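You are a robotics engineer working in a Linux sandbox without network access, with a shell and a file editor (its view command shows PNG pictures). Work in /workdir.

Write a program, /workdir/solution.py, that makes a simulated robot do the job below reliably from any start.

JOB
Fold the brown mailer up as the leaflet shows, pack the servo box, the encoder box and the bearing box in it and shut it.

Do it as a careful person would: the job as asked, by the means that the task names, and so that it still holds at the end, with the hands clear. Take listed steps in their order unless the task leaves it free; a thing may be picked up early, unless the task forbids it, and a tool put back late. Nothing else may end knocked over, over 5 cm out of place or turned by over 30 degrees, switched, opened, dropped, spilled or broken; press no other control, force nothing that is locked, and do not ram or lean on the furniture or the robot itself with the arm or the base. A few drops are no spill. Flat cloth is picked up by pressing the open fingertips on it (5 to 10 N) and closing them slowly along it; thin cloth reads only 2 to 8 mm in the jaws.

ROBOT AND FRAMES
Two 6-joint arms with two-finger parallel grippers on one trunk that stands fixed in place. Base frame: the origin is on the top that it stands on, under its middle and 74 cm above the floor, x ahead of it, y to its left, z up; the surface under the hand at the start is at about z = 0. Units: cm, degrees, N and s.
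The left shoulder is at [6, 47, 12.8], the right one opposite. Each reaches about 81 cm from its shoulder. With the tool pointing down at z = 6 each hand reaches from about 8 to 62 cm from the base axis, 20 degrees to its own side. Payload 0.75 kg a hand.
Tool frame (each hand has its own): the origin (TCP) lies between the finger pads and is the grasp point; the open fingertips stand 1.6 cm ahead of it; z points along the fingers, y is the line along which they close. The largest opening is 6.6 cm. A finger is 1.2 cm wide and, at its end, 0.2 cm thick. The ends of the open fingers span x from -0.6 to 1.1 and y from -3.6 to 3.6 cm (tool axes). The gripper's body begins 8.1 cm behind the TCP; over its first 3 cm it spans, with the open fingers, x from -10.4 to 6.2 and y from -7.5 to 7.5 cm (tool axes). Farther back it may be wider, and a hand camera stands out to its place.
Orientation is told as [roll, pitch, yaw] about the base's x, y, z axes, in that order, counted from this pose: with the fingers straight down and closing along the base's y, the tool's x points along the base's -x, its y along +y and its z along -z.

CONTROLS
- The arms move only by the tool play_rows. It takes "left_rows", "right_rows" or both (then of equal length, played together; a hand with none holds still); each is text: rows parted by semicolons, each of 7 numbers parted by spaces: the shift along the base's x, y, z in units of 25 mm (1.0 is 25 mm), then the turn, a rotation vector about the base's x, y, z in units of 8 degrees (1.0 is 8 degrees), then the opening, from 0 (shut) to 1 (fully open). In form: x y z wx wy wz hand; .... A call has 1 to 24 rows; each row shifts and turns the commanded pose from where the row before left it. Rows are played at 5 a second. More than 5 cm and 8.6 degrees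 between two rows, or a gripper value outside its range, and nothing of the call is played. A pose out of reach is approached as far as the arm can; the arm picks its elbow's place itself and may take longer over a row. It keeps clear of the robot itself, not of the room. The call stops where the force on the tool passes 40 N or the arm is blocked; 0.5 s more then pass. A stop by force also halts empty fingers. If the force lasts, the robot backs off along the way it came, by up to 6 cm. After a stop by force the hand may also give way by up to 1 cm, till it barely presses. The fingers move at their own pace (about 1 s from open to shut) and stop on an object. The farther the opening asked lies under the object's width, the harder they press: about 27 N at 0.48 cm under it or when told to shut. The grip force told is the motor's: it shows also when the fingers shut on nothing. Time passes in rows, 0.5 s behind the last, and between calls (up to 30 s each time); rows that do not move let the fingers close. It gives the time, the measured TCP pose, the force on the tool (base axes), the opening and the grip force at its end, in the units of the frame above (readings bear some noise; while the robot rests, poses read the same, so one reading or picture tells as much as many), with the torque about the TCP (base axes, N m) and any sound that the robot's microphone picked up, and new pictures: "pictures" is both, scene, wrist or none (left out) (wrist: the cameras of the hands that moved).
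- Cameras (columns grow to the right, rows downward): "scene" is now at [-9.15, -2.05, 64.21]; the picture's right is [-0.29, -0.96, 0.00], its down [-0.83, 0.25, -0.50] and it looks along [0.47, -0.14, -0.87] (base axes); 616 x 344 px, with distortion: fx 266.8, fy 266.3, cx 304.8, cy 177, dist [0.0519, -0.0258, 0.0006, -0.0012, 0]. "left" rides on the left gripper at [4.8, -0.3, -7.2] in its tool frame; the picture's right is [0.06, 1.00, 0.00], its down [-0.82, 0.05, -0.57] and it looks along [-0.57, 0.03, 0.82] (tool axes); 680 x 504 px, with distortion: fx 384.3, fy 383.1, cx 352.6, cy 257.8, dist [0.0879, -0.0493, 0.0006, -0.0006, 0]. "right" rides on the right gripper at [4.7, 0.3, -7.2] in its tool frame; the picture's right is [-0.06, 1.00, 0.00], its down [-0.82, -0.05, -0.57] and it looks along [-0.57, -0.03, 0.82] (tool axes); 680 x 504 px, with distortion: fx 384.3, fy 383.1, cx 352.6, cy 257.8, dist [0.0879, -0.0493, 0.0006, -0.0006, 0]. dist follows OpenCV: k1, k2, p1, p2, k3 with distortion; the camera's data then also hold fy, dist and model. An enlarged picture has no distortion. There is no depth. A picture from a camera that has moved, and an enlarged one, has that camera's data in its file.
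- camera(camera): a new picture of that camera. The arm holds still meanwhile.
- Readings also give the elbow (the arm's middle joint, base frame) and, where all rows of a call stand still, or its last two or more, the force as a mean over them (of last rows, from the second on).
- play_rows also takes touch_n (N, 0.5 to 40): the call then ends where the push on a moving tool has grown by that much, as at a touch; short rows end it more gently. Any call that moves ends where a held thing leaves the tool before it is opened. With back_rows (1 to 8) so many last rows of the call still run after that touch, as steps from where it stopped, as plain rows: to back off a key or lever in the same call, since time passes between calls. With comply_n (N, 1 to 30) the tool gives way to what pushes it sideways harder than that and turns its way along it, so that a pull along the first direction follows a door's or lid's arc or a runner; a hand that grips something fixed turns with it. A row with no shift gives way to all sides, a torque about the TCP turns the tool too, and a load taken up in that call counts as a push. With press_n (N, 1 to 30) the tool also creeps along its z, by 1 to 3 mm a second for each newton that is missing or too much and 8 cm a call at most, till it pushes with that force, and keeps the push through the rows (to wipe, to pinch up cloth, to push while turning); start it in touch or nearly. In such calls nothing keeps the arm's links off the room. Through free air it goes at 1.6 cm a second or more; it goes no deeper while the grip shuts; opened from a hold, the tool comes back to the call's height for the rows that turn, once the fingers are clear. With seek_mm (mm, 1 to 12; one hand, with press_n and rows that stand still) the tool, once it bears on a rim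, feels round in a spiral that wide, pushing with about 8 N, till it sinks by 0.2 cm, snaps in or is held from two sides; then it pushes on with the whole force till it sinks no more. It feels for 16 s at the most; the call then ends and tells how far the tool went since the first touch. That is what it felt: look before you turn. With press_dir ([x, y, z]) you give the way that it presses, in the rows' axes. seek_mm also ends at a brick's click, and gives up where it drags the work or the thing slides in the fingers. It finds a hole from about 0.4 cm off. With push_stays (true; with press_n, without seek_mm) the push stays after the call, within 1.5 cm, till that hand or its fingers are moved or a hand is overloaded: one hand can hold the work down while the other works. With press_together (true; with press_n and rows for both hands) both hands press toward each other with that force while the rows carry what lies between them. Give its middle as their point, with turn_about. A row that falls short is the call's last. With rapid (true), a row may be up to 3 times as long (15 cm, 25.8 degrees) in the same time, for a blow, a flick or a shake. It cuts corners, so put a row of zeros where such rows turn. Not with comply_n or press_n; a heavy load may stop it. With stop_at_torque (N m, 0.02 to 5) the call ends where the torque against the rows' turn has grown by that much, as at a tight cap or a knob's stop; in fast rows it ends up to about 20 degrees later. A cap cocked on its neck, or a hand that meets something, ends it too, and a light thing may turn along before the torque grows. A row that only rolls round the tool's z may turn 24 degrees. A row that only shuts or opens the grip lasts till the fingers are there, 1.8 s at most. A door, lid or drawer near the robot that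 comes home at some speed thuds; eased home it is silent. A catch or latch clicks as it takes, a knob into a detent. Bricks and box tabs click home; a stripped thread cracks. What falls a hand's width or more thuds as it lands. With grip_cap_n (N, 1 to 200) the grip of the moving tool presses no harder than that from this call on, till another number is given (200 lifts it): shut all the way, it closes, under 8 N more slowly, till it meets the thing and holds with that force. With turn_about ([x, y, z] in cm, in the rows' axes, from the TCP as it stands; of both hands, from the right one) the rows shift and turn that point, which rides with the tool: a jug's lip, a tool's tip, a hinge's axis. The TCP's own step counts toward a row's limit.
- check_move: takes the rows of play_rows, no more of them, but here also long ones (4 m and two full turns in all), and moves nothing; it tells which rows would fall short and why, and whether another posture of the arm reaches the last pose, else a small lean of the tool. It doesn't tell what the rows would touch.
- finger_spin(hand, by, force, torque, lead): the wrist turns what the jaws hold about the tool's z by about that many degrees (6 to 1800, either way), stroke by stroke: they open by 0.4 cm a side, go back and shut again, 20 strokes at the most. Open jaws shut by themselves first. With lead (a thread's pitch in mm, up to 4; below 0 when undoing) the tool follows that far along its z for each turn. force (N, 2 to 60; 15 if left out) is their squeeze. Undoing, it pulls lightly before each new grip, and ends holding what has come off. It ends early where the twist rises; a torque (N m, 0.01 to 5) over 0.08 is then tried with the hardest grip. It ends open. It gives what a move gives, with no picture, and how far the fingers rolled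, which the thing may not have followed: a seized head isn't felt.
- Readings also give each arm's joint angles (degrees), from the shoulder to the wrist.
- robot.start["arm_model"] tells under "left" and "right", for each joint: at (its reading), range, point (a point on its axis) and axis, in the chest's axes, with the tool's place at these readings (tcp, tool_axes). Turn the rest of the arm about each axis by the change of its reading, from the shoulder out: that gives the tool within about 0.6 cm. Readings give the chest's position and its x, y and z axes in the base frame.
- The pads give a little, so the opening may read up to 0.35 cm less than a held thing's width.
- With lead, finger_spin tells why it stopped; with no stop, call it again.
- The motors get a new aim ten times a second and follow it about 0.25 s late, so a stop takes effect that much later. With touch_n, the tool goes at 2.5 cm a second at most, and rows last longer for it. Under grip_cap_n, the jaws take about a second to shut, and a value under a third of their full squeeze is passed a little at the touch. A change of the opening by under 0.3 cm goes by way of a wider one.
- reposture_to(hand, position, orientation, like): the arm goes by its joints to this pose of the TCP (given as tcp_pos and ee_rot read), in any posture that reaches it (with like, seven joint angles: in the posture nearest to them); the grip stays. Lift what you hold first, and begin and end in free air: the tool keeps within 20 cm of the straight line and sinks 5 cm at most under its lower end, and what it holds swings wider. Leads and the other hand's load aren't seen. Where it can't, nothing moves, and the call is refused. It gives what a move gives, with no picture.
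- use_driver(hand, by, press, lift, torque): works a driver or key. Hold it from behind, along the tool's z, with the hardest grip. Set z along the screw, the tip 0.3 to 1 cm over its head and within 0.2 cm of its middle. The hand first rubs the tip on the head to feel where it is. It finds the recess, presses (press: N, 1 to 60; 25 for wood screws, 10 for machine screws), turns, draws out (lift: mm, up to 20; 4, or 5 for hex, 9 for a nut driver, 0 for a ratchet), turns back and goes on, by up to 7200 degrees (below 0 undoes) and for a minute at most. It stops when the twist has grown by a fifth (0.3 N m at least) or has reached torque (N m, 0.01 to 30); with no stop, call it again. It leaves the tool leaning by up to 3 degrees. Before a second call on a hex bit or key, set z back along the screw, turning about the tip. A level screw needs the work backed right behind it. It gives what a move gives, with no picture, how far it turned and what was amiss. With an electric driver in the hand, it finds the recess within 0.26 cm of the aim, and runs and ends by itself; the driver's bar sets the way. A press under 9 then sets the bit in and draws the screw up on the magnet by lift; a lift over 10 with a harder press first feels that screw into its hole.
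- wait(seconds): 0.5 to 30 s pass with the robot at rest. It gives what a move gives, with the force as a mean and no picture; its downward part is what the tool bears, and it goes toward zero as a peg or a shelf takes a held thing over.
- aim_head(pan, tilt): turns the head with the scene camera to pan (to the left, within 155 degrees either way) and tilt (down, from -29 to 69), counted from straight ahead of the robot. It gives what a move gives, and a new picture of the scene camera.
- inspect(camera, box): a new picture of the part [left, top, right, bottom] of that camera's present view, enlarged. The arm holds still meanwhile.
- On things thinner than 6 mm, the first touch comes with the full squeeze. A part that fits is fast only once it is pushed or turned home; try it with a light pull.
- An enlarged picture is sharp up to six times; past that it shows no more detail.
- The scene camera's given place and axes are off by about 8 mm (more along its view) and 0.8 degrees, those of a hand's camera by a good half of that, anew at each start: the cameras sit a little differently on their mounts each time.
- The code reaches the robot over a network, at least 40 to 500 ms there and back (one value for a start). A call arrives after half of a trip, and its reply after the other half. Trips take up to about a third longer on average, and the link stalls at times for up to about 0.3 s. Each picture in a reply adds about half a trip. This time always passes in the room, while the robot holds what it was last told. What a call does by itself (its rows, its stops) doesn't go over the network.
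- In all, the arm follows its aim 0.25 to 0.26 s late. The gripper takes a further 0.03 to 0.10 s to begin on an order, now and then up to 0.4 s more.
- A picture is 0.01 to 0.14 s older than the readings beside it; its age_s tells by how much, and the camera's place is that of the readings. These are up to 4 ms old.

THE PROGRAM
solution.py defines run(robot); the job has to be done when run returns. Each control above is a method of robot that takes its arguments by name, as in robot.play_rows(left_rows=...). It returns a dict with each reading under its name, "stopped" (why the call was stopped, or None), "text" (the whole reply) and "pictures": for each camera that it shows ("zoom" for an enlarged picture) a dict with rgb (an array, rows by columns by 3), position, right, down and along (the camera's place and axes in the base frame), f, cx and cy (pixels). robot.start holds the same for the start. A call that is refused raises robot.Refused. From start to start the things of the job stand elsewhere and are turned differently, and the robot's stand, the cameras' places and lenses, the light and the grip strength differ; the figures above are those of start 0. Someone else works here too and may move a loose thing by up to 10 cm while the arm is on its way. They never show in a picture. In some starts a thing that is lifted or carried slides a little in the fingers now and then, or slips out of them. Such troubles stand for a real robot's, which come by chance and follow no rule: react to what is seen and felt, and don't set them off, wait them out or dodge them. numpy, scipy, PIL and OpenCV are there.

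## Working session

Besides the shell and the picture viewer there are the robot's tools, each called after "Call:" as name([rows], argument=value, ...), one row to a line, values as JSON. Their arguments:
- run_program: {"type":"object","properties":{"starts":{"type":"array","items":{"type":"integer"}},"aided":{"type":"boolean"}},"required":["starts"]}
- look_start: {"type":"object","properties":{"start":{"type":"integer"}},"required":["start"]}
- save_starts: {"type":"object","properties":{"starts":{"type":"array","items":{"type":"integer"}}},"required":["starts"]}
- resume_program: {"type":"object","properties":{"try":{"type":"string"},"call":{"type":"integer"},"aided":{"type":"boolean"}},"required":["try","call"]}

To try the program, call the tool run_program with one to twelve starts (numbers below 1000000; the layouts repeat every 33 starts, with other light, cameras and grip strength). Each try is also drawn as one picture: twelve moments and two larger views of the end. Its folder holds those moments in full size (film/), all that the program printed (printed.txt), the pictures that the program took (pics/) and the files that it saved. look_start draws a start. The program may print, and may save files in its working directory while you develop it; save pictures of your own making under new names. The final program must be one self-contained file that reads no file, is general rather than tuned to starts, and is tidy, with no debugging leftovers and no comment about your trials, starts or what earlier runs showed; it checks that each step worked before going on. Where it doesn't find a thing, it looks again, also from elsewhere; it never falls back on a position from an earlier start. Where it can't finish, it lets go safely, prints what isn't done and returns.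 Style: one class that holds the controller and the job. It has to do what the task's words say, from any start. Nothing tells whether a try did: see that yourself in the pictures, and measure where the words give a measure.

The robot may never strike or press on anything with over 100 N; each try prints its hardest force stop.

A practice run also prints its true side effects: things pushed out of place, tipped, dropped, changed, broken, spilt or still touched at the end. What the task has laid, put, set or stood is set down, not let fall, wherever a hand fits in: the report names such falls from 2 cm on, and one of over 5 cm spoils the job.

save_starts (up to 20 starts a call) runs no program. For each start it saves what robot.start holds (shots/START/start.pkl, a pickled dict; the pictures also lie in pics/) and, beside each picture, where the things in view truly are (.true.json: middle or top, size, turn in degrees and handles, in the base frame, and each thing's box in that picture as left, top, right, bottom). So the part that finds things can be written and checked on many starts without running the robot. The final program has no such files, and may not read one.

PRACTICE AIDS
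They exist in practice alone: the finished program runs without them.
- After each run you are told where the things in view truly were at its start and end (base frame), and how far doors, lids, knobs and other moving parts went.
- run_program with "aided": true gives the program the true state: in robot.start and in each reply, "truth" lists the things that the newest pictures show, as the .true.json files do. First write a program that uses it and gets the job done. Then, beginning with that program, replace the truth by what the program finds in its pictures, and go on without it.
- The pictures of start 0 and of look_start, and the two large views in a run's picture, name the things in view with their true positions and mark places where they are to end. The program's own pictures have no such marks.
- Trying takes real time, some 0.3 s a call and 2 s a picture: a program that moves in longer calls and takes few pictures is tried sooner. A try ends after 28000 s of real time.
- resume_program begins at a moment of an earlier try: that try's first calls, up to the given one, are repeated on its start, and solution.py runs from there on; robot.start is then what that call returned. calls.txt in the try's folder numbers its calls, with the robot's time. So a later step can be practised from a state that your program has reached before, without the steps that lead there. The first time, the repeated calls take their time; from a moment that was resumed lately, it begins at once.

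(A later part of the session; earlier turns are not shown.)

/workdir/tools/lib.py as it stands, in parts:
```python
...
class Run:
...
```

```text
truly, parts that move: brown mailer front wall turns from 90 (shut) to 0 (open) degrees: 0 at the start, -1.7 to 159.5 on the way, 88 at the end; brown mailer left front ear turns from 90 (shut) to 0 (open) degrees: -0 at the start, -68.1 to 151.5 on the way, 89.6 at the end; brown mailer left outer wall turns from 90 (shut) to 0 (open) degrees: 0 at the start, -0.1 to 90.4 on the way, 89.6 at the end; brown mailer left wall top turns from 90 (shut) to 0 (open) degrees: 0 at the start, -0.1 to 99.6 on the way, 86 at the end; brown mailer right inner wall turns from 90 (shut) to 0 (open) degrees: 0 at the start, 0 to 108.9 on the way, 93.9 at the end; brown mailer right wall top turns from 90 (shut) to 0 (open) degrees: 0 at the start, 0 to 99.6 on the way, 85.6 at the end; brown mailer right front ear turns from 90 (shut) to 0 (open) degrees: -0 at the start, -68.1 to 150 on the way, 89.6 at the end; brown mailer right outer wall turns from 90 (shut) to 0 (open) degrees: -0 at the start, -1.8 to 90.3 on the way, 89.6 at the end
Trying to pack the bearing box: the box has slipped from the fingers.
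The mailer is folded, packed and shut.

start 78: the program ran to its end; ended at 1532 s after 633 calls; force stops 0; side effects: none; picture: runs/075_start78/film.png
truly, at the start (base frame, cm): brown mailer middle [20.4, -1.0, 0.2], turned 108.0 degrees; servo box middle [33.0, -41.7, 0.9], turned -100.0 degrees; brown mailer inside top [20.0, -1.1, 0.3], turned 108.0 degrees; encoder box middle [15.7, 33.7, 0.8], turned 175.0 degrees; bearing box middle [27.2, 25.8, 0.8], turned -157.0 degrees; brown mailer left front ear middle [34.2, -10.7, 0.2], turned to -0.0 degrees (shut 90.0, open 0.0); brown mailer left wall top middle [26.0, -18.6, 0.2], turned to 0.0 degrees (shut 90.0, open 0.0); brown mailer left inner wall middle [27.2, -22.3, 0.2], turned to 0.0 degrees (shut 90.0, open 0.0); brown mailer left outer wall middle [24.8, -14.8, 0.2], turned to 0.0 degrees (shut 90.0, open 0.0); brown mailer right front ear middle [26.0, 15.0, 0.2], turned to -0.0 degrees (shut 90.0, open 0.0); brown mailer front wall middle [30.2, 2.2, 0.2], turned to 0.0 degrees (shut 90.0, open 0.0); brown mailer left back ear middle [14.8, -16.9, 0.2], turned to 0.0 degrees (shut 90.0, open 0.0); brown mailer right wall top middle [14.8, 16.7, 0.2], turned to 0.0 degrees (shut 90.0, open 0.0); brown mailer right inner wall middle [13.6, 20.4, 0.2], turned to 0.0 degrees (shut 90.0, open 0.0); brown mailer right outer wall middle [16.0, 12.9, 0.2], turned to -0.0 degrees (shut 90.0, open 0.0); brown mailer back wall middle [10.6, -4.1, 0.2], turned to -0.0 degrees (shut 90.0, open 0.0)
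truly, at the end (base frame, cm): brown mailer middle [23.7, -2.7, 0.2], turned 90.0 degrees; servo box middle [24.7, -8.1, 1.2], turned -180.0 degrees; brown mailer inside top [23.3, -2.7, 0.3], turned 90.0 degrees; encoder box middle [24.5, -2.4, 1.1], turned 179.0 degrees; bearing box middle [24.5, 2.9, 1.1], turned 179.0 degrees; brown mailer left wall top middle [23.7, -13.2, 7.4], turned to 94.4 degrees (shut 90.0, open 0.0); brown mailer left outer wall middle [23.7, -13.5, 3.8], turned to 89.7 degrees (shut 90.0, open 0.0); brown mailer left inner wall middle [23.7, -12.8, 3.8], turned to 85.1 degrees (shut 90.0, open 0.0); brown mailer left lid wing middle [23.6, -12.2, 4.5], turned to 92.8 degrees (shut 90.0, open 0.0); brown mailer right wall top middle [23.8, 7.8, 7.5], turned to 82.8 degrees (shut 90.0, open 0.0); brown mailer right outer wall middle [23.8, 8.2, 3.8], turned to 89.7 degrees (shut 90.0, open 0.0); brown mailer right inner wall middle [23.8, 7.5, 3.9], turned to 96.6 degrees (shut 90.0, open 0.0); brown mailer right lid wing middle [23.7, 7.1, 4.5], turned to 89.2 degrees (shut 90.0, open 0.0); brown mailer lid middle [23.7, -2.7, 7.2], turned to 91.0 degrees (shut 90.0, open 0.0); brown mailer front wall middle [30.4, -2.7, 3.8], turned to 89.1 degrees (shut 90.0, open 0.0); brown mailer tuck flap middle [30.1, -2.7, 3.7], turned to 88.7 degrees (shut 90.0, open 0.0)
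truly, parts that move: brown mailer left front ear turns from 90 (shut) to 0 (open) degrees: -0 at the start, -63.3 to 147 on the way, 89.6 at the end; brown mailer left wall top turns from 90 (shut) to 0 (open) degrees: 0 at the start, -0.1 to 99.6 on the way, 94.4 at the end; brown mailer left inner wall turns from 90 (shut) to 0 (open) degrees: 0 at the start, -0.1 to 109.1 on the way, 85.1 at the end; brown mailer left outer wall turns from 90 (shut) to 0 (open) degrees: 0 at the start, -0.1 to 90.3 on the way, 89.7 at the end; brown mailer right front ear turns from 90 (shut) to 0 (open) degrees: -0 at the start, -63.3 to 148.3 on the way, 89.6 at the end; brown mailer front wall turns from 90 (shut) to 0 (open) degrees: 0 at the start, -1.8 to 158 on the way, 89.1 at the end; brown mailer left back ear turns from 90 (shut) to 0 (open) degrees: 0 at the start, -63.8 to 147.9 on the way, 89.6 at the end; brown mailer right wall top turns from 90 (shut) to 0 (open) degrees: 0 at the start, 0 to 99.4 on the way, 82.8 at the end
The mailer is folded, packed and shut.

start 102: the program ran to its end; ended at 1420 s after 644 calls; force stops 0; side effects: none; picture: runs/075_start102/film.png
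truly, at the start (base frame, cm): brown mailer middle [26.9, -11.2, 0.2], turned 112.0 degrees; servo box middle [20.1, -45.0, 0.9], turned -133.0 degrees; brown mailer inside top [26.5, -11.3, 0.3], turned 112.0 degrees; encoder box middle [22.8, 25.1, 0.8], turned -129.0 degrees; bearing box middle [10.3, 32.3, 0.8], turned -127.0 degrees; brown mailer right front ear middle [31.3, 5.1, 0.2], turned to -0.0 degrees (shut 90.0, open 0.0); brown mailer front wall middle [36.4, -7.4, 0.2], turned to 0.0 degrees (shut 90.0, open 0.0); brown mailer right outer wall middle [21.5, 2.3, 0.2], turned to -0.0 degrees (shut 90.0, open 0.0); brown mailer right wall top middle [20.0, 6.0, 0.2], turned to 0.0 degrees (shut 90.0, open 0.0); brown mailer right inner wall middle [18.6, 9.7, 0.2], turned to 0.0 degrees (shut 90.0, open 0.0); brown mailer left outer wall middle [32.2, -24.6, 0.2], turned to 0.0 degrees (shut 90.0, open 0.0); brown mailer left back ear middle [22.4, -27.5, 0.2], turned to 0.0 degrees (shut 90.0, open 0.0); brown mailer left wall top middle [33.7, -28.3, 0.2], turned to 0.0 degrees (shut 90.0, open 0.0); brown mailer right back ear middle [12.4, -2.4, 0.2], turned to 0.0 degrees (shut 90.0, open 0.0); brown mailer back wall middle [17.3, -15.0, 0.2], turned to -0.0 degrees (shut 90.0, open 0.0); brown mailer left front ear middle [41.3, -20.0, 0.2], turned to -0.0 degrees (shut 90.0, open 0.0)
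truly, at the end (base frame, cm): brown mailer middle [23.8, -2.8, 0.2], turned 91.0 degrees; servo box middle [24.5, -7.9, 1.2], turned -179.0 degrees; brown mailer inside top [23.4, -2.8, 0.3], turned 91.0 degrees; encoder box middle [24.6, -2.7, 1.1], turned -179.0 degrees; bearing box middle [24.7, 2.8, 1.1], turned -179.0 degrees; brown mailer left wall top middle [24.1, -13.3, 7.5], turned to 83.0 degrees (shut 90.0, open 0.0); brown mailer left outer wall middle [24.1, -13.7, 3.8], turned to 89.7 degrees (shut 90.0, open 0.0); brown mailer left inner wall middle [24.1, -13.0, 3.9], turned to 96.4 degrees (shut 90.0, open 0.0); brown mailer left lid wing middle [24.0, -12.4, 4.5], turned to 92.4 degrees (shut 90.0, open 0.0); brown mailer right wall top middle [23.6, 7.7, 7.5], turned to 80.1 degrees (shut 90.0, open 0.0); brown mailer right outer wall middle [23.6, 8.0, 3.8], turned to 89.7 degrees (shut 90.0, open 0.0); brown mailer right inner wall middle [23.6, 7.3, 4.0], turned to 99.3 degrees (shut 90.0, open 0.0); brown mailer right lid wing middle [23.5, 6.7, 4.5], turned to 93.2 degrees (shut 90.0, open 0.0); brown mailer lid middle [23.8, -2.8, 7.2], turned to 91.0 degrees (shut 90.0, open 0.0); brown mailer front wall middle [30.5, -2.7, 3.8], turned to 89.2 degrees (shut 90.0, open 0.0); brown mailer tuck flap middle [30.2, -2.7, 3.7], turned to 88.7 degrees (shut 90.0, open 0.0)
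truly, parts that move: brown mailer right front ear turns from 90 (shut) to 0 (open) degrees: -0 at the start, -67.6 to 146.8 on the way, 89.6 at the end; brown mailer front wall turns from 90 (shut) to 0 (open) degrees: 0 at the start, -2.1 to 159.2 on the way, 89.2 at the end; brown mailer right outer wall turns from 90 (shut) to 0 (open) degrees: -0 at the start, -1.1 to 90.3 on the way, 89.7 at the end; brown mailer right wall top turns from 90 (shut) to 0 (open) degrees: 0 at the start, 0 to 99 on the way, 80.1 at the end; brown mailer right inner wall turns from 90 (shut) to 0 (open) degrees: 0 at the start, 0 to 109.7 on the way, 99.3 at the end; brown mailer left outer wall turns from 90 (shut) to 0 (open) degrees: 0 at the start, -0.1 to 90.3 on the way, 89.7 at the end; brown mailer left back ear turns from 90 (shut) to 0 (open) degrees: 0 at the start, -63.8 to 149.7 on the way, 89.6 at the end; brown mailer left wall top turns from 90 (shut) to 0 (open) degrees: 0 at the start, 0 to 99.2 on the way, 83 at the end
The mailer is folded, packed and shut.

start 105: the program ran to its end; ended at 1427 s after 620 calls; force stops 0; side effects: none; picture: runs/075_start105/film.png
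truly, at the start (base frame, cm): brown mailer middle [21.2, -9.5, 0.2], turned 98.0 degrees; servo box middle [27.6, -53.1, 0.9], turned -153.0 degrees; brown mailer inside top [20.9, -9.5, 0.3], turned 98.0 degrees; encoder box middle [6.2, 29.9, 0.8], turned -47.0 degrees; bearing box middle [28.4, 28.7, 0.8], turned 19.0 degrees; brown mailer right front ear middle [29.5, 5.2, 0.2], turned to -0.0 degrees (shut 90.0, open 0.0); brown mailer right wall top middle [18.8, 8.8, 0.2], turned to 0.0 degrees (shut 90.0, open 0.0); brown mailer right outer wall middle [19.3, 4.9, 0.2], turned to -0.0 degrees (shut 90.0, open 0.0); brown mailer right inner wall middle [18.3, 12.7, 0.2], turned to 0.0 degrees (shut 90.0, open 0.0); brown mailer front wall middle [31.4, -8.1, 0.2], turned to 0.0 degrees (shut 90.0, open 0.0); brown mailer left outer wall middle [23.2, -23.9, 0.2], turned to 0.0 degrees (shut 90.0, open 0.0); brown mailer left front ear middle [33.1, -21.5, 0.2], turned to -0.0 degrees (shut 90.0, open 0.0); brown mailer left wall top middle [23.7, -27.8, 0.2], turned to 0.0 degrees (shut 90.0, open 0.0); brown mailer left inner wall middle [24.2, -31.7, 0.2], turned to 0.0 degrees (shut 90.0, open 0.0); brown mailer right back ear middle [9.4, 2.5, 0.2], turned to 0.0 degrees (shut 90.0, open 0.0); brown mailer left back ear middle [13.0, -24.2, 0.2], turned to 0.0 degrees (shut 90.0, open 0.0)
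truly, at the end (base frame, cm): brown mailer middle [23.5, -3.3, 0.2], turned 90.0 degrees; servo box middle [24.3, -8.4, 1.2], turned 180.0 degrees; brown mailer inside top [23.1, -3.3, 0.3], turned 90.0 degrees; encoder box middle [24.1, -2.9, 1.1], turned -1.0 degrees; bearing box middle [24.3, 2.5, 1.1], turned -1.0 degrees; brown mailer left wall top middle [23.6, -13.8, 7.5], turned to 79.6 degrees (shut 90.0, open 0.0); brown mailer left outer wall middle [23.6, -14.2, 3.8], turned to 89.7 degrees (shut 90.0, open 0.0); brown mailer left inner wall middle [23.6, -13.4, 4.0], turned to 99.7 degrees (shut 90.0, open 0.0); brown mailer left lid wing middle [23.5, -12.9, 4.5], turned to 91.6 degrees (shut 90.0, open 0.0); brown mailer right wall top middle [23.5, 7.2, 7.5], turned to 80.2 degrees (shut 90.0, open 0.0); brown mailer right outer wall middle [23.5, 7.5, 3.8], turned to 89.7 degrees (shut 90.0, open 0.0); brown mailer right inner wall middle [23.5, 6.8, 4.0], turned to 99.1 degrees (shut 90.0, open 0.0); brown mailer right lid wing middle [23.4, 6.4, 4.5], turned to 89.3 degrees (shut 90.0, open 0.0); brown mailer lid middle [23.5, -3.3, 7.2], turned to 91.0 degrees (shut 90.0, open 0.0); brown mailer front wall middle [30.2, -3.3, 3.8], turned to 89.2 degrees (shut 90.0, open 0.0); brown mailer tuck flap middle [29.9, -3.3, 3.7], turned to 88.7 degrees (shut 90.0, open 0.0)
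truly, parts that move: brown mailer right front ear turns from 90 (shut) to 0 (open) degrees: -0 at the start, -66.1 to 146.8 on the way, 89.6 at the end; brown mailer right wall top turns from 90 (shut) to 0 (open) degrees: 0 at the start, 0 to 97.9 on the way, 80.2 at the end; brown mailer right outer wall turns from 90 (shut) to 0 (open) degrees: -0 at the start, -1.2 to 90.3 on the way, 89.7 at the end; brown mailer right inner wall turns from 90 (shut) to 0 (open) degrees: 0 at the start, 0 to 110.5 on the way, 99.1 at the end; brown mailer front wall turns from 90 (shut) to 0 (open) degrees: 0 at the start, -2.4 to 158.7 on the way, 89.2 at the end; brown mailer left outer wall turns from 90 (shut) to 0 (open) degrees: 0 at the start, -0.1 to 90.3 on the way, 89.7 at the end; brown mailer left front ear turns from 90 (shut) to 0 (open) degrees: -0 at the start, -66.1 to 152.2 on the way, 89.6 at the end; brown mailer left wall top turns from 90 (shut) to 0 (open) degrees: 0 at the start, 0 to 91.4 on the way, 79.6 at the end
The mailer is folded, packed and shut.

start 106: the program ran to its end; ended at 1473 s after 632 calls; force stops 1, the hardest at 40 N; side effects: none; picture: runs/075_start106/film.png
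truly, at the start (base frame, cm): brown mailer middle [14.7, 15.3, 0.2], turned 107.0 degrees; servo box middle [24.1, -34.7, 0.9], turned 23.0 degrees; brown mailer inside top [14.3, 15.2, 0.3], turned 107.0 degrees; encoder box middle [26.7, 40.9, 0.8], turned -166.0 degrees; bearing box middle [31.2, 25.5, 0.8], turned 90.0 degrees; brown mailer left front ear middle [28.3, 5.3, 0.2], turned to -0.0 degrees (shut 90.0, open 0.0); brown mailer left wall top middle [20.0, -2.4, 0.2], turned to 0.0 degrees (shut 90.0, open 0.0); brown mailer left outer wall middle [18.8, 1.4, 0.2], turned to 0.0 degrees (shut 90.0, open 0.0); brown mailer left inner wall middle [21.1, -6.2, 0.2], turned to 0.0 degrees (shut 90.0, open 0.0); brown mailer front wall middle [24.5, 18.2, 0.2], turned to 0.0 degrees (shut 90.0, open 0.0); brown mailer left back ear middle [8.8, -0.6, 0.2], turned to 0.0 degrees (shut 90.0, open 0.0); brown mailer right front ear middle [20.5, 31.2, 0.2], turned to -0.0 degrees (shut 90.0, open 0.0); brown mailer back wall middle [4.8, 12.3, 0.2], turned to -0.0 degrees (shut 90.0, open 0.0); brown mailer right inner wall middle [8.2, 36.8, 0.2], turned to 0.0 degrees (shut 90.0, open 0.0); brown mailer right wall top middle [9.3, 33.0, 0.2], turned to 0.0 degrees (shut 90.0, open 0.0); brown mailer right outer wall middle [10.5, 29.2, 0.2], turned to -0.0 degrees (shut 90.0, open 0.0)
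truly, at the end (base frame, cm): brown mailer middle [23.8, -2.7, 0.2], turned 90.0 degrees; servo box middle [24.5, -7.9, 1.2], turned 0.0 degrees; brown mailer inside top [23.4, -2.7, 0.3], turned 90.0 degrees; encoder box middle [24.4, -2.7, 1.1], turned -180.0 degrees; bearing box middle [24.7, 2.9, 1.1], turned -180.0 degrees; brown mailer left wall top middle [23.9, -13.2, 7.5], turned to 83.1 degrees (shut 90.0, open 0.0); brown mailer left outer wall middle [23.9, -13.6, 3.8], turned to 89.7 degrees (shut 90.0, open 0.0); brown mailer left inner wall middle [23.9, -12.9, 3.9], turned to 96.3 degrees (shut 90.0, open 0.0); brown mailer left lid wing middle [23.8, -12.2, 4.5], turned to 94.0 degrees (shut 90.0, open 0.0); brown mailer right wall top middle [23.7, 7.8, 7.5], turned to 84.7 degrees (shut 90.0, open 0.0); brown mailer right outer wall middle [23.7, 8.1, 3.8], turned to 89.7 degrees (shut 90.0, open 0.0); brown mailer right inner wall middle [23.7, 7.4, 3.9], turned to 94.7 degrees (shut 90.0, open 0.0); brown mailer right lid wing middle [23.7, 6.9, 4.5], turned to 92.6 degrees (shut 90.0, open 0.0); brown mailer lid middle [23.8, -2.7, 7.2], turned to 91.0 degrees (shut 90.0, open 0.0); brown mailer front wall middle [30.5, -2.7, 3.8], turned to 89.1 degrees (shut 90.0, open 0.0); brown mailer tuck flap middle [30.2, -2.7, 3.7], turned to 88.7 degrees (shut 90.0, open 0.0)
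truly, parts that move: brown mailer left front ear turns from 90 (shut) to 0 (open) degrees: -0 at the start, -60.3 to 150.1 on the way, 89.6 at the end; brown mailer left wall top turns from 90 (shut) to 0 (open) degrees: 0 at the start, 0 to 99.4 on the way, 83.1 at the end; brown mailer left outer wall turns from 90 (shut) to 0 (open) degrees: 0 at the start, -0.1 to 90.4 on the way, 89.7 at the end; brown mailer left inner wall turns from 90 (shut) to 0 (open) degrees: 0 at the start, -0.1 to 109.9 on the way, 96.3 at the end; brown mailer front wall turns from 90 (shut) to 0 (open) degrees: 0 at the start, -1.7 to 156.8 on the way, 89.1 at the end; brown mailer left back ear turns from 90 (shut) to 0 (open) degrees: 0 at the start, -66.9 to 154.3 on the way, 89.6 at the end; brown mailer right front ear turns from 90 (shut) to 0 (open) degrees: -0 at the start, -60.3 to 150.5 on the way, 89.6 at the end; brown mailer back wall turns from 90 (shut) to 0 (open) degrees: -0 at the start, -1.3 to 158.7 on the way, 91 at the end
Trying to fold the back wall up: stopped in row 3 (left hand): the force on the tool passed its limit at 40 N (the readings are from after the stop); the commanded pose is now the measured one.
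Drawing the left hand back: the left hand falls short of its way.
The mailer is folded, packed and shut.

start 107: the program ran to its end; ended at 1422 s after 625 calls; force stops 0; side effects: none; picture: runs/075_start107/film.png
truly, at the start (base frame, cm): brown mailer middle [17.5, -5.9, 0.2], turned 123.0 degrees; servo box middle [30.2, -42.6, 0.9], turned -100.0 degrees; brown mailer inside top [17.1, -6.2, 0.3], turned 123.0 degrees; encoder box middle [31.8, 28.2, 0.8], turned -5.0 degrees; bearing box middle [14.2, 22.1, 0.8], turned 93.0 degrees; brown mailer left front ear middle [33.4, -11.6, 0.2], turned to -0.0 degrees (shut 90.0, open 0.0); brown mailer left outer wall middle [25.5, -18.1, 0.2], turned to 0.0 degrees (shut 90.0, open 0.0); brown mailer left wall top middle [27.7, -21.4, 0.2], turned to 0.0 degrees (shut 90.0, open 0.0); brown mailer left inner wall middle [29.8, -24.7, 0.2], turned to 0.0 degrees (shut 90.0, open 0.0); brown mailer right front ear middle [18.5, 10.9, 0.2], turned to -0.0 degrees (shut 90.0, open 0.0); brown mailer front wall middle [26.1, -0.3, 0.2], turned to 0.0 degrees (shut 90.0, open 0.0); brown mailer left back ear middle [16.4, -22.8, 0.2], turned to 0.0 degrees (shut 90.0, open 0.0); brown mailer back wall middle [8.9, -11.6, 0.2], turned to -0.0 degrees (shut 90.0, open 0.0); brown mailer right outer wall middle [9.5, 6.2, 0.2], turned to -0.0 degrees (shut 90.0, open 0.0); brown mailer right wall top middle [7.3, 9.5, 0.2], turned to 0.0 degrees (shut 90.0, open 0.0); brown mailer right inner wall middle [5.1, 12.8, 0.2], turned to 0.0 degrees (shut 90.0, open 0.0)
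truly, at the end (base frame, cm): brown mailer middle [23.6, -3.0, 0.2], turned 89.0 degrees; servo box middle [24.1, -8.2, 1.2], turned 180.0 degrees; brown mailer inside top [23.2, -3.0, 0.3], turned 89.0 degrees; encoder box middle [24.2, -2.8, 1.1], turned -1.0 degrees; bearing box middle [24.6, 2.5, 1.1], turned 179.0 degrees; brown mailer left wall top middle [23.4, -13.6, 7.5], turned to 84.2 degrees (shut 90.0, open 0.0); brown mailer left outer wall middle [23.4, -13.9, 3.8], turned to 89.7 degrees (shut 90.0, open 0.0); brown mailer left inner wall middle [23.5, -13.2, 3.9], turned to 95.3 degrees (shut 90.0, open 0.0); brown mailer left lid wing middle [23.4, -12.5, 4.5], turned to 94.0 degrees (shut 90.0, open 0.0); brown mailer right wall top middle [23.7, 7.5, 7.5], turned to 82.5 degrees (shut 90.0, open 0.0); brown mailer right outer wall middle [23.7, 7.8, 3.8], turned to 89.7 degrees (shut 90.0, open 0.0); brown mailer right inner wall middle [23.7, 7.1, 3.9], turned to 96.9 degrees (shut 90.0, open 0.0); brown mailer right lid wing middle [23.6, 6.6, 4.5], turned to 91.4 degrees (shut 90.0, open 0.0); brown mailer lid middle [23.5, -3.0, 7.2], turned to 91.0 degrees (shut 90.0, open 0.0); brown mailer front wall middle [30.3, -3.1, 3.8], turned to 88.9 degrees (shut 90.0, open 0.0); brown mailer tuck flap middle [29.9, -3.1, 3.7], turned to 88.7 degrees (shut 90.0, open 0.0)
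truly, parts that move: brown mailer left front ear turns from 90 (shut) to 0 (open) degrees: -0 at the start, -70.4 to 149.8 on the way, 89.6 at the end; brown mailer left outer wall turns from 90 (shut) to 0 (open) degrees: 0 at the start, -0.1 to 90.3 on the way, 89.7 at the end; brown mailer left wall top turns from 90 (shut) to 0 (open) degrees: 0 at the start, 0 to 99.3 on the way, 84.2 at the end; brown mailer left inner wall turns from 90 (shut) to 0 (open) degrees: 0 at the start, -0.1 to 109 on the way, 95.3 at the end; brown mailer right front ear turns from 90 (shut) to 0 (open) degrees: -0 at the start, -70.4 to 148.5 on the way, 89.6 at the end; brown mailer front wall turns from 90 (shut) to 0 (open) degrees: 0 at the start, -2.6 to 160.1 on the way, 88.9 at the end; brown mailer left back ear turns from 90 (shut) to 0 (open) degrees: 0 at the start, -53.1 to 149.8 on the way, 89.6 at the end; brown mailer back wall turns from 90 (shut) to 0 (open) degrees: -0 at the start, -1.7 to 154.4 on the way, 91 at the end
The mailer is folded, packed and shut.

start 108: the program ran to its end; ended at 1545 s after 618 calls; force stops 0; side effects: none; picture: runs/075_start108/film.png
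truly, at the start (base frame, cm): brown mailer middle [20.0, -5.8, 0.2], turned 78.0 degrees; servo box middle [23.4, -52.2, 0.9], turned 113.0 degrees; brown mailer inside top [19.6, -5.8, 0.3], turned 78.0 degrees; encoder box middle [9.1, 20.8, 0.8], turned 119.0 degrees; bearing box middle [20.6, 28.7, 0.8], turned 130.0 degrees; brown mailer right front ear middle [32.7, 5.3, 0.2], turned to -0.0 degrees (shut 90.0, open 0.0); brown mailer right outer wall middle [23.0, 8.3, 0.2], turned to -0.0 degrees (shut 90.0, open 0.0); brown mailer right wall top middle [23.8, 12.2, 0.2], turned to 0.0 degrees (shut 90.0, open 0.0); brown mailer right inner wall middle [24.6, 16.1, 0.2], turned to 0.0 degrees (shut 90.0, open 0.0); brown mailer left front ear middle [27.1, -21.2, 0.2], turned to -0.0 degrees (shut 90.0, open 0.0); brown mailer front wall middle [30.0, -8.0, 0.2], turned to 0.0 degrees (shut 90.0, open 0.0); brown mailer right back ear middle [12.8, 9.5, 0.2], turned to 0.0 degrees (shut 90.0, open 0.0); brown mailer left outer wall middle [17.0, -20.0, 0.2], turned to 0.0 degrees (shut 90.0, open 0.0); brown mailer left wall top middle [16.1, -23.9, 0.2], turned to 0.0 degrees (shut 90.0, open 0.0); brown mailer left inner wall middle [15.3, -27.8, 0.2], turned to 0.0 degrees (shut 90.0, open 0.0); brown mailer back wall middle [9.9, -3.7, 0.2], turned to -0.0 degrees (shut 90.0, open 0.0)
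truly, at the end (base frame, cm): brown mailer middle [23.9, -2.5, 0.2], turned 91.0 degrees; servo box middle [24.8, -7.8, 1.2], turned -179.0 degrees; brown mailer inside top [23.5, -2.5, 0.3], turned 91.0 degrees; encoder box middle [24.6, -2.3, 1.1], turned -179.0 degrees; bearing box middle [24.8, 3.1, 1.1], turned -180.0 degrees; brown mailer left wall top middle [24.1, -13.0, 7.4], turned to 93.1 degrees (shut 90.0, open 0.0); brown mailer left outer wall middle [24.1, -13.4, 3.8], turned to 89.6 degrees (shut 90.0, open 0.0); brown mailer left inner wall middle [24.1, -12.6, 3.8], turned to 86.4 degrees (shut 90.0, open 0.0); brown mailer left lid wing middle [24.1, -12.0, 4.5], turned to 94.1 degrees (shut 90.0, open 0.0); brown mailer right wall top middle [23.7, 8.0, 7.5], turned to 80.1 degrees (shut 90.0, open 0.0); brown mailer right outer wall middle [23.7, 8.3, 3.8], turned to 89.7 degrees (shut 90.0, open 0.0); brown mailer right inner wall middle [23.7, 7.6, 4.0], turned to 99.2 degrees (shut 90.0, open 0.0); brown mailer right lid wing middle [23.7, 7.1, 4.5], turned to 92.3 degrees (shut 90.0, open 0.0); brown mailer lid middle [23.9, -2.5, 7.2], turned to 91.0 degrees (shut 90.0, open 0.0); brown mailer front wall middle [30.6, -2.4, 3.8], turned to 89.2 degrees (shut 90.0, open 0.0); brown mailer tuck flap middle [30.3, -2.4, 3.7], turned to 88.7 degrees (shut 90.0, open 0.0)
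truly, parts that move: brown mailer right front ear turns from 90 (shut) to 0 (open) degrees: -0 at the start, -69.5 to 146.7 on the way, 89.6 at the end; brown mailer right outer wall turns from 90 (shut) to 0 (open) degrees: -0 at the start, -0.9 to 90.3 on the way, 89.7 at the end; brown mailer right wall top turns from 90 (shut) to 0 (open) degrees: 0 at the start, 0 to 99.4 on the way, 80.1 at the end; brown mailer right inner wall turns from 90 (shut) to 0 (open) degrees: 0 at the start, 0 to 110 on the way, 99.2 at the end; brown mailer left front ear turns from 90 (shut) to 0 (open) degrees: -0 at the start, -69.5 to 149.8 on the way, 89.6 at the end; brown mailer front wall turns from 90 (shut) to 0 (open) degrees: 0 at the start, -1.8 to 159.9 on the way, 89.2 at the end; brown mailer right back ear turns from 90 (shut) to 0 (open) degrees: 0 at the start, -48.4 to 151.5 on the way, 89.6 at the end; brown mailer left outer wall turns from 90 (shut) to 0 (open) degrees: 0 at the start, -0.1 to 90.3 on the way, 89.6 at the end
The mailer is folded, packed and shut.

start 109: the program ran to its end; ended at 1021 s after 458 calls; force stops 0; side effects: none; picture: runs/075_start109/film.png
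truly, at the start (base frame, cm): brown mailer middle [16.7, -12.8, 0.2], turned 75.0 degrees; servo box middle [20.8, -47.6, 0.9], turned 126.0 degrees; brown mailer inside top [16.3, -12.7, 0.3], turned 75.0 degrees; encoder box middle [24.7, 35.5, 0.8], turned 27.0 degrees; bearing box middle [17.0, 21.7, 0.8], turned -72.0 degrees; brown mailer right front ear middle [30.1, -2.5, 0.2], turned to -0.0 degrees (shut 90.0, open 0.0); brown mailer right inner wall middle [22.7, 8.8, 0.2], turned to 0.0 degrees (shut 90.0, open 0.0); brown mailer right wall top middle [21.6, 5.0, 0.2], turned to 0.0 degrees (shut 90.0, open 0.0); brown mailer right outer wall middle [20.5, 1.2, 0.2], turned to -0.0 degrees (shut 90.0, open 0.0); brown mailer front wall middle [26.6, -15.5, 0.2], turned to 0.0 degrees (shut 90.0, open 0.0); brown mailer left front ear middle [22.9, -28.5, 0.2], turned to -0.0 degrees (shut 90.0, open 0.0); brown mailer right back ear middle [10.5, 2.9, 0.2], turned to 0.0 degrees (shut 90.0, open 0.0); brown mailer left outer wall middle [12.8, -26.8, 0.2], turned to 0.0 degrees (shut 90.0, open 0.0); brown mailer left wall top middle [11.7, -30.6, 0.2], turned to 0.0 degrees (shut 90.0, open 0.0); brown mailer back wall middle [6.7, -10.0, 0.2], turned to -0.0 degrees (shut 90.0, open 0.0); brown mailer left inner wall middle [10.7, -34.4, 0.2], turned to 0.0 degrees (shut 90.0, open 0.0)
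truly, at the end (base frame, cm): brown mailer middle [30.1, 3.2, 0.2], turned 92.0 degrees; servo box middle [27.4, -52.4, 0.9], turned 180.0 degrees; brown mailer inside top [29.7, 3.2, 0.3], turned 92.0 degrees; encoder box middle [28.9, 51.8, 0.8], turned -1.0 degrees; bearing box middle [28.8, 42.2, 0.8], turned -1.0 degrees; brown mailer right inner wall middle [29.4, 25.6, 0.2], turned to 0.4 degrees (shut 90.0, open 0.0); brown mailer right lid wing middle [22.5, 15.4, 14.0], turned to -0.2 degrees (shut 90.0, open 0.0); brown mailer right wall top middle [29.5, 21.6, 0.2], turned to 0.5 degrees (shut 90.0, open 0.0); brown mailer left inner wall middle [30.7, -19.2, 0.2], turned to -0.1 degrees (shut 90.0, open 0.0); brown mailer right outer wall middle [29.7, 17.7, 0.2], turned to -0.0 degrees (shut 90.0, open 0.0); brown mailer right front ear middle [33.5, 13.9, 3.8], turned to 88.2 degrees (shut 90.0, open 0.0); brown mailer right back ear middle [26.2, 13.6, 3.7], turned to 89.9 degrees (shut 90.0, open 0.0); brown mailer left lid wing middle [22.9, -9.5, 14.0], turned to -7.2 degrees (shut 90.0, open 0.0); brown mailer left wall top middle [30.6, -15.3, 0.2], turned to 0.6 degrees (shut 90.0, open 0.0); brown mailer left outer wall middle [30.5, -11.3, 0.2], turned to 0.2 degrees (shut 90.0, open 0.0); brown mailer tuck flap middle [22.0, 2.9, 23.7], turned to -0.0 degrees (shut 90.0, open 0.0)
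truly, parts that move: brown mailer right front ear turns from 90 (shut) to 0 (open) degrees: -0 at the start, -65 to 148 on the way, 88.2 at the end; brown mailer right inner wall turns from 90 (shut) to 0 (open) degrees: 0 at the start, 0 to 0.8 on the way, 0.4 at the end; brown mailer right wall top turns from 90 (shut) to 0 (open) degrees: 0 at the start, 0 to 1.3 on the way, 0.5 at the end; brown mailer right outer wall turns from 90 (shut) to 0 (open) degrees: -0 at the start, -0.6 to 1.3 on the way, -0 at the end; brown mailer front wall turns from 90 (shut) to 0 (open) degrees: 0 at the start, -2.3 to 158.4 on the way, 88.3 at the end; brown mailer left front ear turns from 90 (shut) to 0 (open) degrees: -0 at the start, -65 to 150 on the way, 88.1 at the end; brown mailer right back ear turns from 90 (shut) to 0 (open) degrees: 0 at the start, -62.5 to 150.9 on the way, 89.9 at the end; brown mailer left outer wall turns from 90 (shut) to 0 (open) degrees: 0 at the start, -0.1 to 3 on the way, 0.2 at the end
Stopped, could not set the walls upright. Not done: locking the side walls, folding the lid's flaps, packing the boxes, shutting the lid.
```

```bash
cd /workdir && cp -r src old/src7; sed -n '/== 2/,$p' runs/075_start109/trace.txt | cut -c1-200; for r in runs/075_*; do echo $r; grep -A2 "set the walls" $r/trace.txt | cut -c1-160; done
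```

```text
#119 == 2 raise_walls
#119 lift the back wall t=227 real=318
#119 slide the blank t=227 real=318
#127    has_moved x=16.8 y=-12.7 yaw=-15  
#130    act x=26.8 y=-18.6 yaw=-7  
#132    act x=29.1 y=-19.6 yaw=-1  
#139    attempt x=29.3(+0.3) y=-19.6 yaw=-1  
#157    has_moved x=29.3(+0.3) y=-20.3 yaw=1  
#167    measure_b x=30.0 y=-20.7 yaw=5 back=48(-5) LbackE=4(-4) RbackE=4(+4) sup 0.81 
#167 fold the back wall up t=338 real=509
#167 slide the blank t=338 real=509
#178    has_moved x=30.1(+0.3) y=-20.7 yaw=5 Rwing!-11 sup 0.79 
#182    act x=26.3 y=-13.7 yaw=-6 Rwing!-11 sup 0.80 
#185    act x=25.3 y=-12.0 yaw=-10 Rwing!-11 sup 0.78 
#193    attempt x=25.2 y=-11.6 yaw=-10 Rwing!-11 sup 0.79 
#201    has_moved x=25.3 y=-11.5 yaw=-9 Rwing!-11 sup 0.80 
#209    has_moved x=25.2 y=-11.6 yaw=-9 back=134(-4) Rwing!-11  
#227    measure_b x=25.7 y=-11.6 yaw=-11 back=78(-4) LbackE=-25 RbackE=-31(+3) Rwing!-11  
#227 fold the front wall up t=467 real=725
#240    has_moved x=25.5 y=-12.3 yaw=-11 Rwing!-11  
#245    has_moved x=24.8 y=-12.4 yaw=-14 front=140(+5) Rwing!-11  
#264    measure_f x=24.8 y=-12.4 yaw=-14 front=96 LfrontE=-36 RfrontE=-36 Rwing!-11  
#264 == 3 fold_ears
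#264 fold the left ears in t=554 real=864
#264 move the mailer t=554 real=864
#273    shift x=24.7 y=-11.8 yaw=-13 Rwing!-11  
#278    attempt x=29.9 y=-3.2(+0.3) yaw=-3 Rwing!-11  
#285    has_moved x=30.0 y=-3.1(+0.3) yaw=-3 Rwing!-11  
#288    measure_e x=30.0 y=-3.1(+0.3) yaw=-3 back=80(-4) front=90 LbackE=-24(+2) LfrontE=-36 Lwing=2(+2) Rwing!-11  
#304    measure_e x=30.0 y=-3.0 yaw=-3 back=77(-5) front=90 LbackE=79(-11) LfrontE=-36 Lwing=3(+3) Rwing!-11  
#319    measure_e x=30.0 y=-2.9(+0.3) yaw=-3 back=77(-5) front=82 LbackE=86(-4) LfrontE=88 Lwing=3(+3) Rwing!-11  
#319 fold the right ears in t=689 real=1087
#319 move the mailer t=689 real=1087
#328    shift x=29.8 y=-3.7 yaw=-3 Rwing!-11  TILT 1
#333    attempt x=29.9 y=3.3 yaw=3 Rwing!-11  
#340    has_moved x=30.0 y=3.2(+0.3) yaw=3 Rwing!-11  
#343    measure_e x=30.0 y=3.2(+0.3) yaw=3 back=77(-5) front=91 RbackE=-28(+3) RfrontE=-36 Rwing=-8(+3)  
#359    measure_e x=30.0 y=3.1(+0.3) yaw=3 back=75(-5) front=91 RbackE=85(-4) RfrontE=-36 Rwing=-8(+4)  
#377    measure_e x=30.1 y=3.0(+0.3) yaw=3 back=75(-5) front=84 RbackE=84(-5) RfrontE=89 Rwing=-7(+4)  
#377 == 4 raise_sides
#377 set the walls upright t=830 real=1294
#392    shift x=30.2 y=3.6(+0.3) yaw=3  
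#399    measure_e x=29.7 y=3.2 yaw=3 back=84(-5) front=89 RbackE=88 RfrontE=89 Rwing=-5(+3)  
#399 set the walls upright t=885 real=1382
#406    has_moved x=29.7 y=3.2(+0.3) yaw=3  
#421    shift x=29.9 y=3.6 yaw=3  
#428    measure_e x=29.8 y=3.4 yaw=3 back=86(-4) front=91 RbackE=88 RfrontE=90 Rwing=-5(+3)  
#428 set the walls upright t=950 real=1482
#435    has_moved x=29.9 y=3.3(+0.3) yaw=3  
#450    shift x=29.9 y=3.6(+0.3) yaw=4  
#457    measure_e x=30.0 y=3.4 yaw=2 back=86(-5) front=89 RbackE=88 RfrontE=88 Rwing=-5(+3)  
#458 END x=30 y=3 yaw=2 tilt=0 LfrontE=88 Linner=0 Ltop=0 Louter=-0 front=88 RfrontE=88 LbackE=90 Router=0 Rtop=1 Rinner=-0 back=90 RbackE=89 Lwing=-0 lid=-6 Rwing=-7 tuck=-0 real=1579 cpu=102 mem=266
runs/075_start102
#378 set the walls upright t=832 real=1222
#393    shift x=31.4(+0.4) y=2.8 yaw=3  
#400    measure_e x=34.9(+0.4) y=0.1 yaw=3 back=91 front=90 RbackE=90 RfrontE=88 Rwing=-2(-2)  
runs/075_start105
#351 set the walls upright t=808 real=1245
#366    shift x=31.7(+0.6) y=2.6(+0.3) yaw=2  
#373    measure_e x=35.2(+0.6) y=0.4(+0.6) yaw=3 back=88 front=91 RbackE=90(+2) RfrontE=91 Rwing=0  
runs/075_start106
#369 set the walls upright t=884 real=1326
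#384    shift x=29.6 y=3.7 yaw=3  
#391    measure_e x=29.7 y=3.3(-0.3) yaw=3 back=87(-4) front=90 RbackE=91(-2) RfrontE=87(-3) Rwing=-5(+2)  
runs/075_start107
#360 set the walls upright t=825 real=1269
#375    shift x=30.8 y=2.6 yaw=3  
#382    measure_e x=34.2 y=0.7(+0.3) yaw=3 back=90 front=89 RbackE=90(+2) RfrontE=89 Rwing=-1  
runs/075_start108
#340 set the walls upright t=863 real=1240
#355    shift x=31.0(-0.3) y=2.9(-0.4) yaw=3  
#362    measure_e x=33.7(-0.3) y=1.0(-0.3) yaw=3 back=90 front=90 RbackE=91 RfrontE=90 Rwing=0  
runs/075_start109
#377 set the walls upright t=830 real=1294
#392    shift x=30.2 y=3.6(+0.3) yaw=3  
#399    measure_e x=29.7 y=3.2 yaw=3 back=84(-5) front=89 RbackE=88 RfrontE=89 Rwing=-5(+3)  
#399 set the walls upright t=885 real=1382
#406    has_moved x=29.7 y=3.2(+0.3) yaw=3  
#421    shift x=29.9 y=3.6 yaw=3  
--
#428 set the walls upright t=950 real=1482
#435    has_moved x=29.9 y=3.3(+0.3) yaw=3  
#450    shift x=29.9 y=3.6(+0.3) yaw=4  
runs/075_start67
#345 set the walls upright t=783 real=1171
#360    shift x=31.2 y=3.0 yaw=3  
#367    measure_e x=34.7 y=0.2 yaw=3 back=90 front=89 RbackE=88 RfrontE=86(-3) Rwing=-1(-2)  
runs/075_start68
#337 set the walls upright t=759 real=1178
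#352    shift x=31.4 y=3.2(-0.3) yaw=3  
#359    measure_e x=34.4 y=0.7(-0.3) yaw=2 back=90 front=89 RbackE=90 RfrontE=89 Rwing=-1  
runs/075_start70
#371 set the walls upright t=823 real=1245
#386    shift x=30.0 y=3.7(+0.3) yaw=4  
#393    measure_e x=30.2 y=3.5(+0.3) yaw=2 back=88(-2) front=89 RbackE=91 RfrontE=91 Rwing=-8  
runs/075_start78
#365 set the walls upright t=887 real=1271
#380    shift x=30.7 y=2.8(-0.3) yaw=3  
#387    measure_e x=35.1(+0.3) y=0.4(-0.4) yaw=3 back=90 front=89 RbackE=89 RfrontE=88 Rwing=-2(-2)  
```

```bash
cd /workdir && cat > /tmp/lidlog.py <<'EOF'
exec(open('/workdir/tools/lib.py').read())
for r in sys.argv[1:]:
    R=Run(r+'/'); last=None; out=[]
    for e in R.log:
        T=e['true']; v=(round(T.get('lid',0)/2)*2,round(T.get('right wing',0)/3)*3)
        if v!=last and e['n']<400: out.append('%d:%s b%.0f l%.0f w%.0f'%(e['n'],e['who'][0][:8],T.get('back',0),T.get('lid',0),T.get('right wing',0)))
        last=v
    print(r,' | '.join(out[:14]))
EOF
python3 /tmp/lidlog.py 075_start109 075_start106 075_start70 075_start67; cat src/10_model.py
```

```text
075_start109 1:find_bla b-0 l0 w0 | 159:lift_bac b66 l-8 w0 | 162:lift_bac b54 l-6 w0 | 173:go b53 l-6 w-11 | 202:go b49 l-7 w-11 | 207:overfold b135 l-6 w-11 | 221:overfold b154 l-5 w-11 | 225:overfold b82 l-6 w-11 | 380:square_w b92 l-6 w-2 | 382:square_w b92 l-6 w-8
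075_start106 1:find_bla b-0 l0 w0 | 133:lift_bac b61 l-6 w0 | 136:lift_bac b54 l-5 w0 | 147:go b52 l-5 w-8 | 162:back_out b50 l-5 w-8 | 199:overfold b135 l-4 w-8 | 341:overfold b88 l-4 w-7 | 372:square_w b92 l-4 w-2 | 374:square_w b92 l-4 w-6
075_start70 1:find_bla b-0 l0 w0 | 156:lift_bac b60 l-4 w0 | 157:lift_bac b101 l-3 w0 | 170:go b51 l-2 w-9 | 199:overfold b131 l-1 w-9 | 217:overfold b89 l-1 w-9 | 374:square_w b92 l-2 w-3 | 376:square_w b92 l-2 w-7
075_start67 1:find_bla b-0 l0 w0 | 134:lift_bac b105 l-2 w0 | 135:lift_bac b53 l0 w0 | 174:overfold b138 l1 w0 | 191:overfold b90 l1 w0
CARD = 0.3
WALL_X, EAR_Y, SIDE_Y, TOP_Y, INNER_Y, END_Y = 6.65, 10.5, 10.82, 18.15, 18.81, 25.9
FRONT_X, LID_X, TUCK_X, WING_Y = 13.9, -14.0, -26.85, 9.67
SIDES = {"left": 1, "right": -1}
WALLS = ("back", "front")
PACKING_PLACE = (24, -3, 0)
PARKING_PLACES = [(28, 52), (28, 42.5), (20, 56), (28, -52), (20, -56)]
BOXES = {"servo box": SimpleNamespace(colour="blue", length=6.2, width=4.4, height=1.7, slot=-5.2, lean=-7),
         "encoder box": SimpleNamespace(colour="green", length=7.0, width=4.0, height=1.6, slot=0.3, lean=-5),
         "bearing box": SimpleNamespace(colour="red", length=5.6, width=3.4, height=1.6, slot=5.5, lean=7)}


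def blank_panels():
    """The panels of the flat blank: parent, a point of the crease, the way out from it, and outline."""
    def mirrored(half):
        return half + [(x, -y) for x, y in half[::-1]]

    def across(half):
        return half + [(-x, y) for x, y in half[::-1]]

    notch = [(FRONT_X - 1.05 * cos(a), 1.05 * sin(a)) for a in (15, 50, 90)]
    panels = {
        "floor": (None, (0, 0), (1, 0), mirrored([(WALL_X, SIDE_Y), (-WALL_X, SIDE_Y)])),
        "front": ("floor", (WALL_X, 0), (1, 0), mirrored(notch + [(FRONT_X, EAR_Y), (WALL_X, EAR_Y)])),
        "back": ("floor", (-WALL_X, 0), (-1, 0), mirrored([(-WALL_X, EAR_Y), (LID_X, EAR_Y)])),
        "lid": ("back", (LID_X, 0), (-1, 0), mirrored([(LID_X, WING_Y), (TUCK_X, WING_Y)])),
        "tuck": ("lid", (TUCK_X, 0), (-1, 0),
                 mirrored([(TUCK_X, 9.25), (-31.6, 9.25), (-32.6, 8.98), (-33.33, 8.25), (-33.6, 7.25)]))}
    ear = [(13.72, EAR_Y), (13.55, 14.25), (12.15, 16.75), (7.35, 16.75), (6.95, 16.35), (6.95, EAR_Y)]
    wing = [(-14.2, WING_Y), (-14.4, 11.2), (-15.3, 12.6), (-17.0, 14.2), (-19.9, 16.1), (-24.2, 16.1), (-26.3, WING_Y)]
    tabs = [(6.35, INNER_Y), (6.1, END_Y), (4.75, END_Y), (4.6, 26.15), (2.4, 26.15), (2.25, END_Y)]
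    for side, sign in SIDES.items():
        for name, parent, crease, outline in (
                ("front ear", "front", EAR_Y, ear), ("back ear", "back", EAR_Y, [(-x, y) for x, y in ear]),
                ("wing", "lid", WING_Y, wing), ("outer", "floor", SIDE_Y, across([(6.8, SIDE_Y), (6.8, TOP_Y)])),
                ("top", f"{side} outer", TOP_Y, across([(6.35, TOP_Y), (6.35, INNER_Y)])),
                ("inner", f"{side} top", INNER_Y, across(tabs))):
            panels[f"{side} {name}"] = (parent, (0, sign * crease), (0, sign), [(x, sign * y) for x, y in outline])
    return {name: SimpleNamespace(parent=parent, crease=vec(*crease, 0), axis=np.cross(vec(*way, 0), Z),
                                  outline=np.array(outline, float))
            for name, (parent, crease, way, outline) in panels.items()}


PANELS = blank_panels()


def panel_pose(state, name):
    """Rotation and shift that take a panel's middle plane from the flat blank to where it is.

    A state holds the floor's place under "x", "y" and "yaw", and each crease's angle under its panel's name.
    """
    return panel_poses(state)[name]


def panel_poses(state):
    poses = {"floor": (turn(Z, state["yaw"]), vec(state["x"], state["y"], CARD / 2))}
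    for name, panel in PANELS.items():
        if panel.parent:
            rot, shift = poses[panel.parent]
            folded = rot @ turn(panel.axis, state[name])
            poses[name] = folded, shift + (rot - folded) @ panel.crease
    return poses


def stacked_poses(state):
    return tuple(np.array(part) for part in zip(*panel_poses(state).values()))


def on_panel(state, name, x, y, inside=0.0):
    """Base-frame place of a point of the flat blank, a given distance to the inside of its panel."""
    rot, shift = panel_pose(state, name)
    return shift + rot @ vec(x, y, inside)


def leaning(shaft, housing):
    """Tool axes with the wrist in one direction from the fingertips and the bulky housing toward another."""
    return tool_axes(-unit(shaft), np.cross(shaft, housing))


def hand_spheres():
    """Spheres that cover a hand: place in tool axes from the fingertips, radius, and share of the opening."""
    spheres = [(4.7, 0, -10.2, 1.5, 0), (-9.5, 0, -12.6, 2.3, 0), (-9.7, 0, -14.8, 2.4, 0), (-6, 0, -14, 2.2, 0)]
    spheres += [(-0.5, 0, -back, 3.6, 0) for back in (14, 17.5, 21.5)]
    for x in (-1, 1):
        spheres += [(1.3 * x, y, -11, 1.6, 0) for y in np.linspace(-6.3, 6.3, 6)]
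        spheres += [(x * (0.4 + 0.12 * back), y * (0.1 + 0.2 * back), -back, 0.2 + 0.12 * back, y / 2)
                    for y in (-1, 1) for back in (0.2, 1.2, 2.4, 3.8, 5.4, 7.2, 9)]
    return np.array(spheres)


HAND = hand_spheres()
LOAD = np.array([(x, y, -0.3, 1.4, 0) for x in (0, -2.4, 2.4) for y in (-1.1, 1.1)])


def arm_spheres(arm, q, opening):
    """Centres and radii of spheres that cover an arm from its fingertips up to its elbow."""
    tcp, tool, points, _ = forward(arm, q + arm.offsets)
    spheres = np.vstack([HAND, LOAD]) if arm.loaded else HAND
    centres = tcp + (spheres[:, :3] + np.outer(spheres[:, 4], opening * Y) + TIP * Z) @ tool.T
    return np.vstack([centres, np.linspace(points[4], points[2], 7)[1:]]), np.r_[spheres[:, 3], [3.5] * 6]
```

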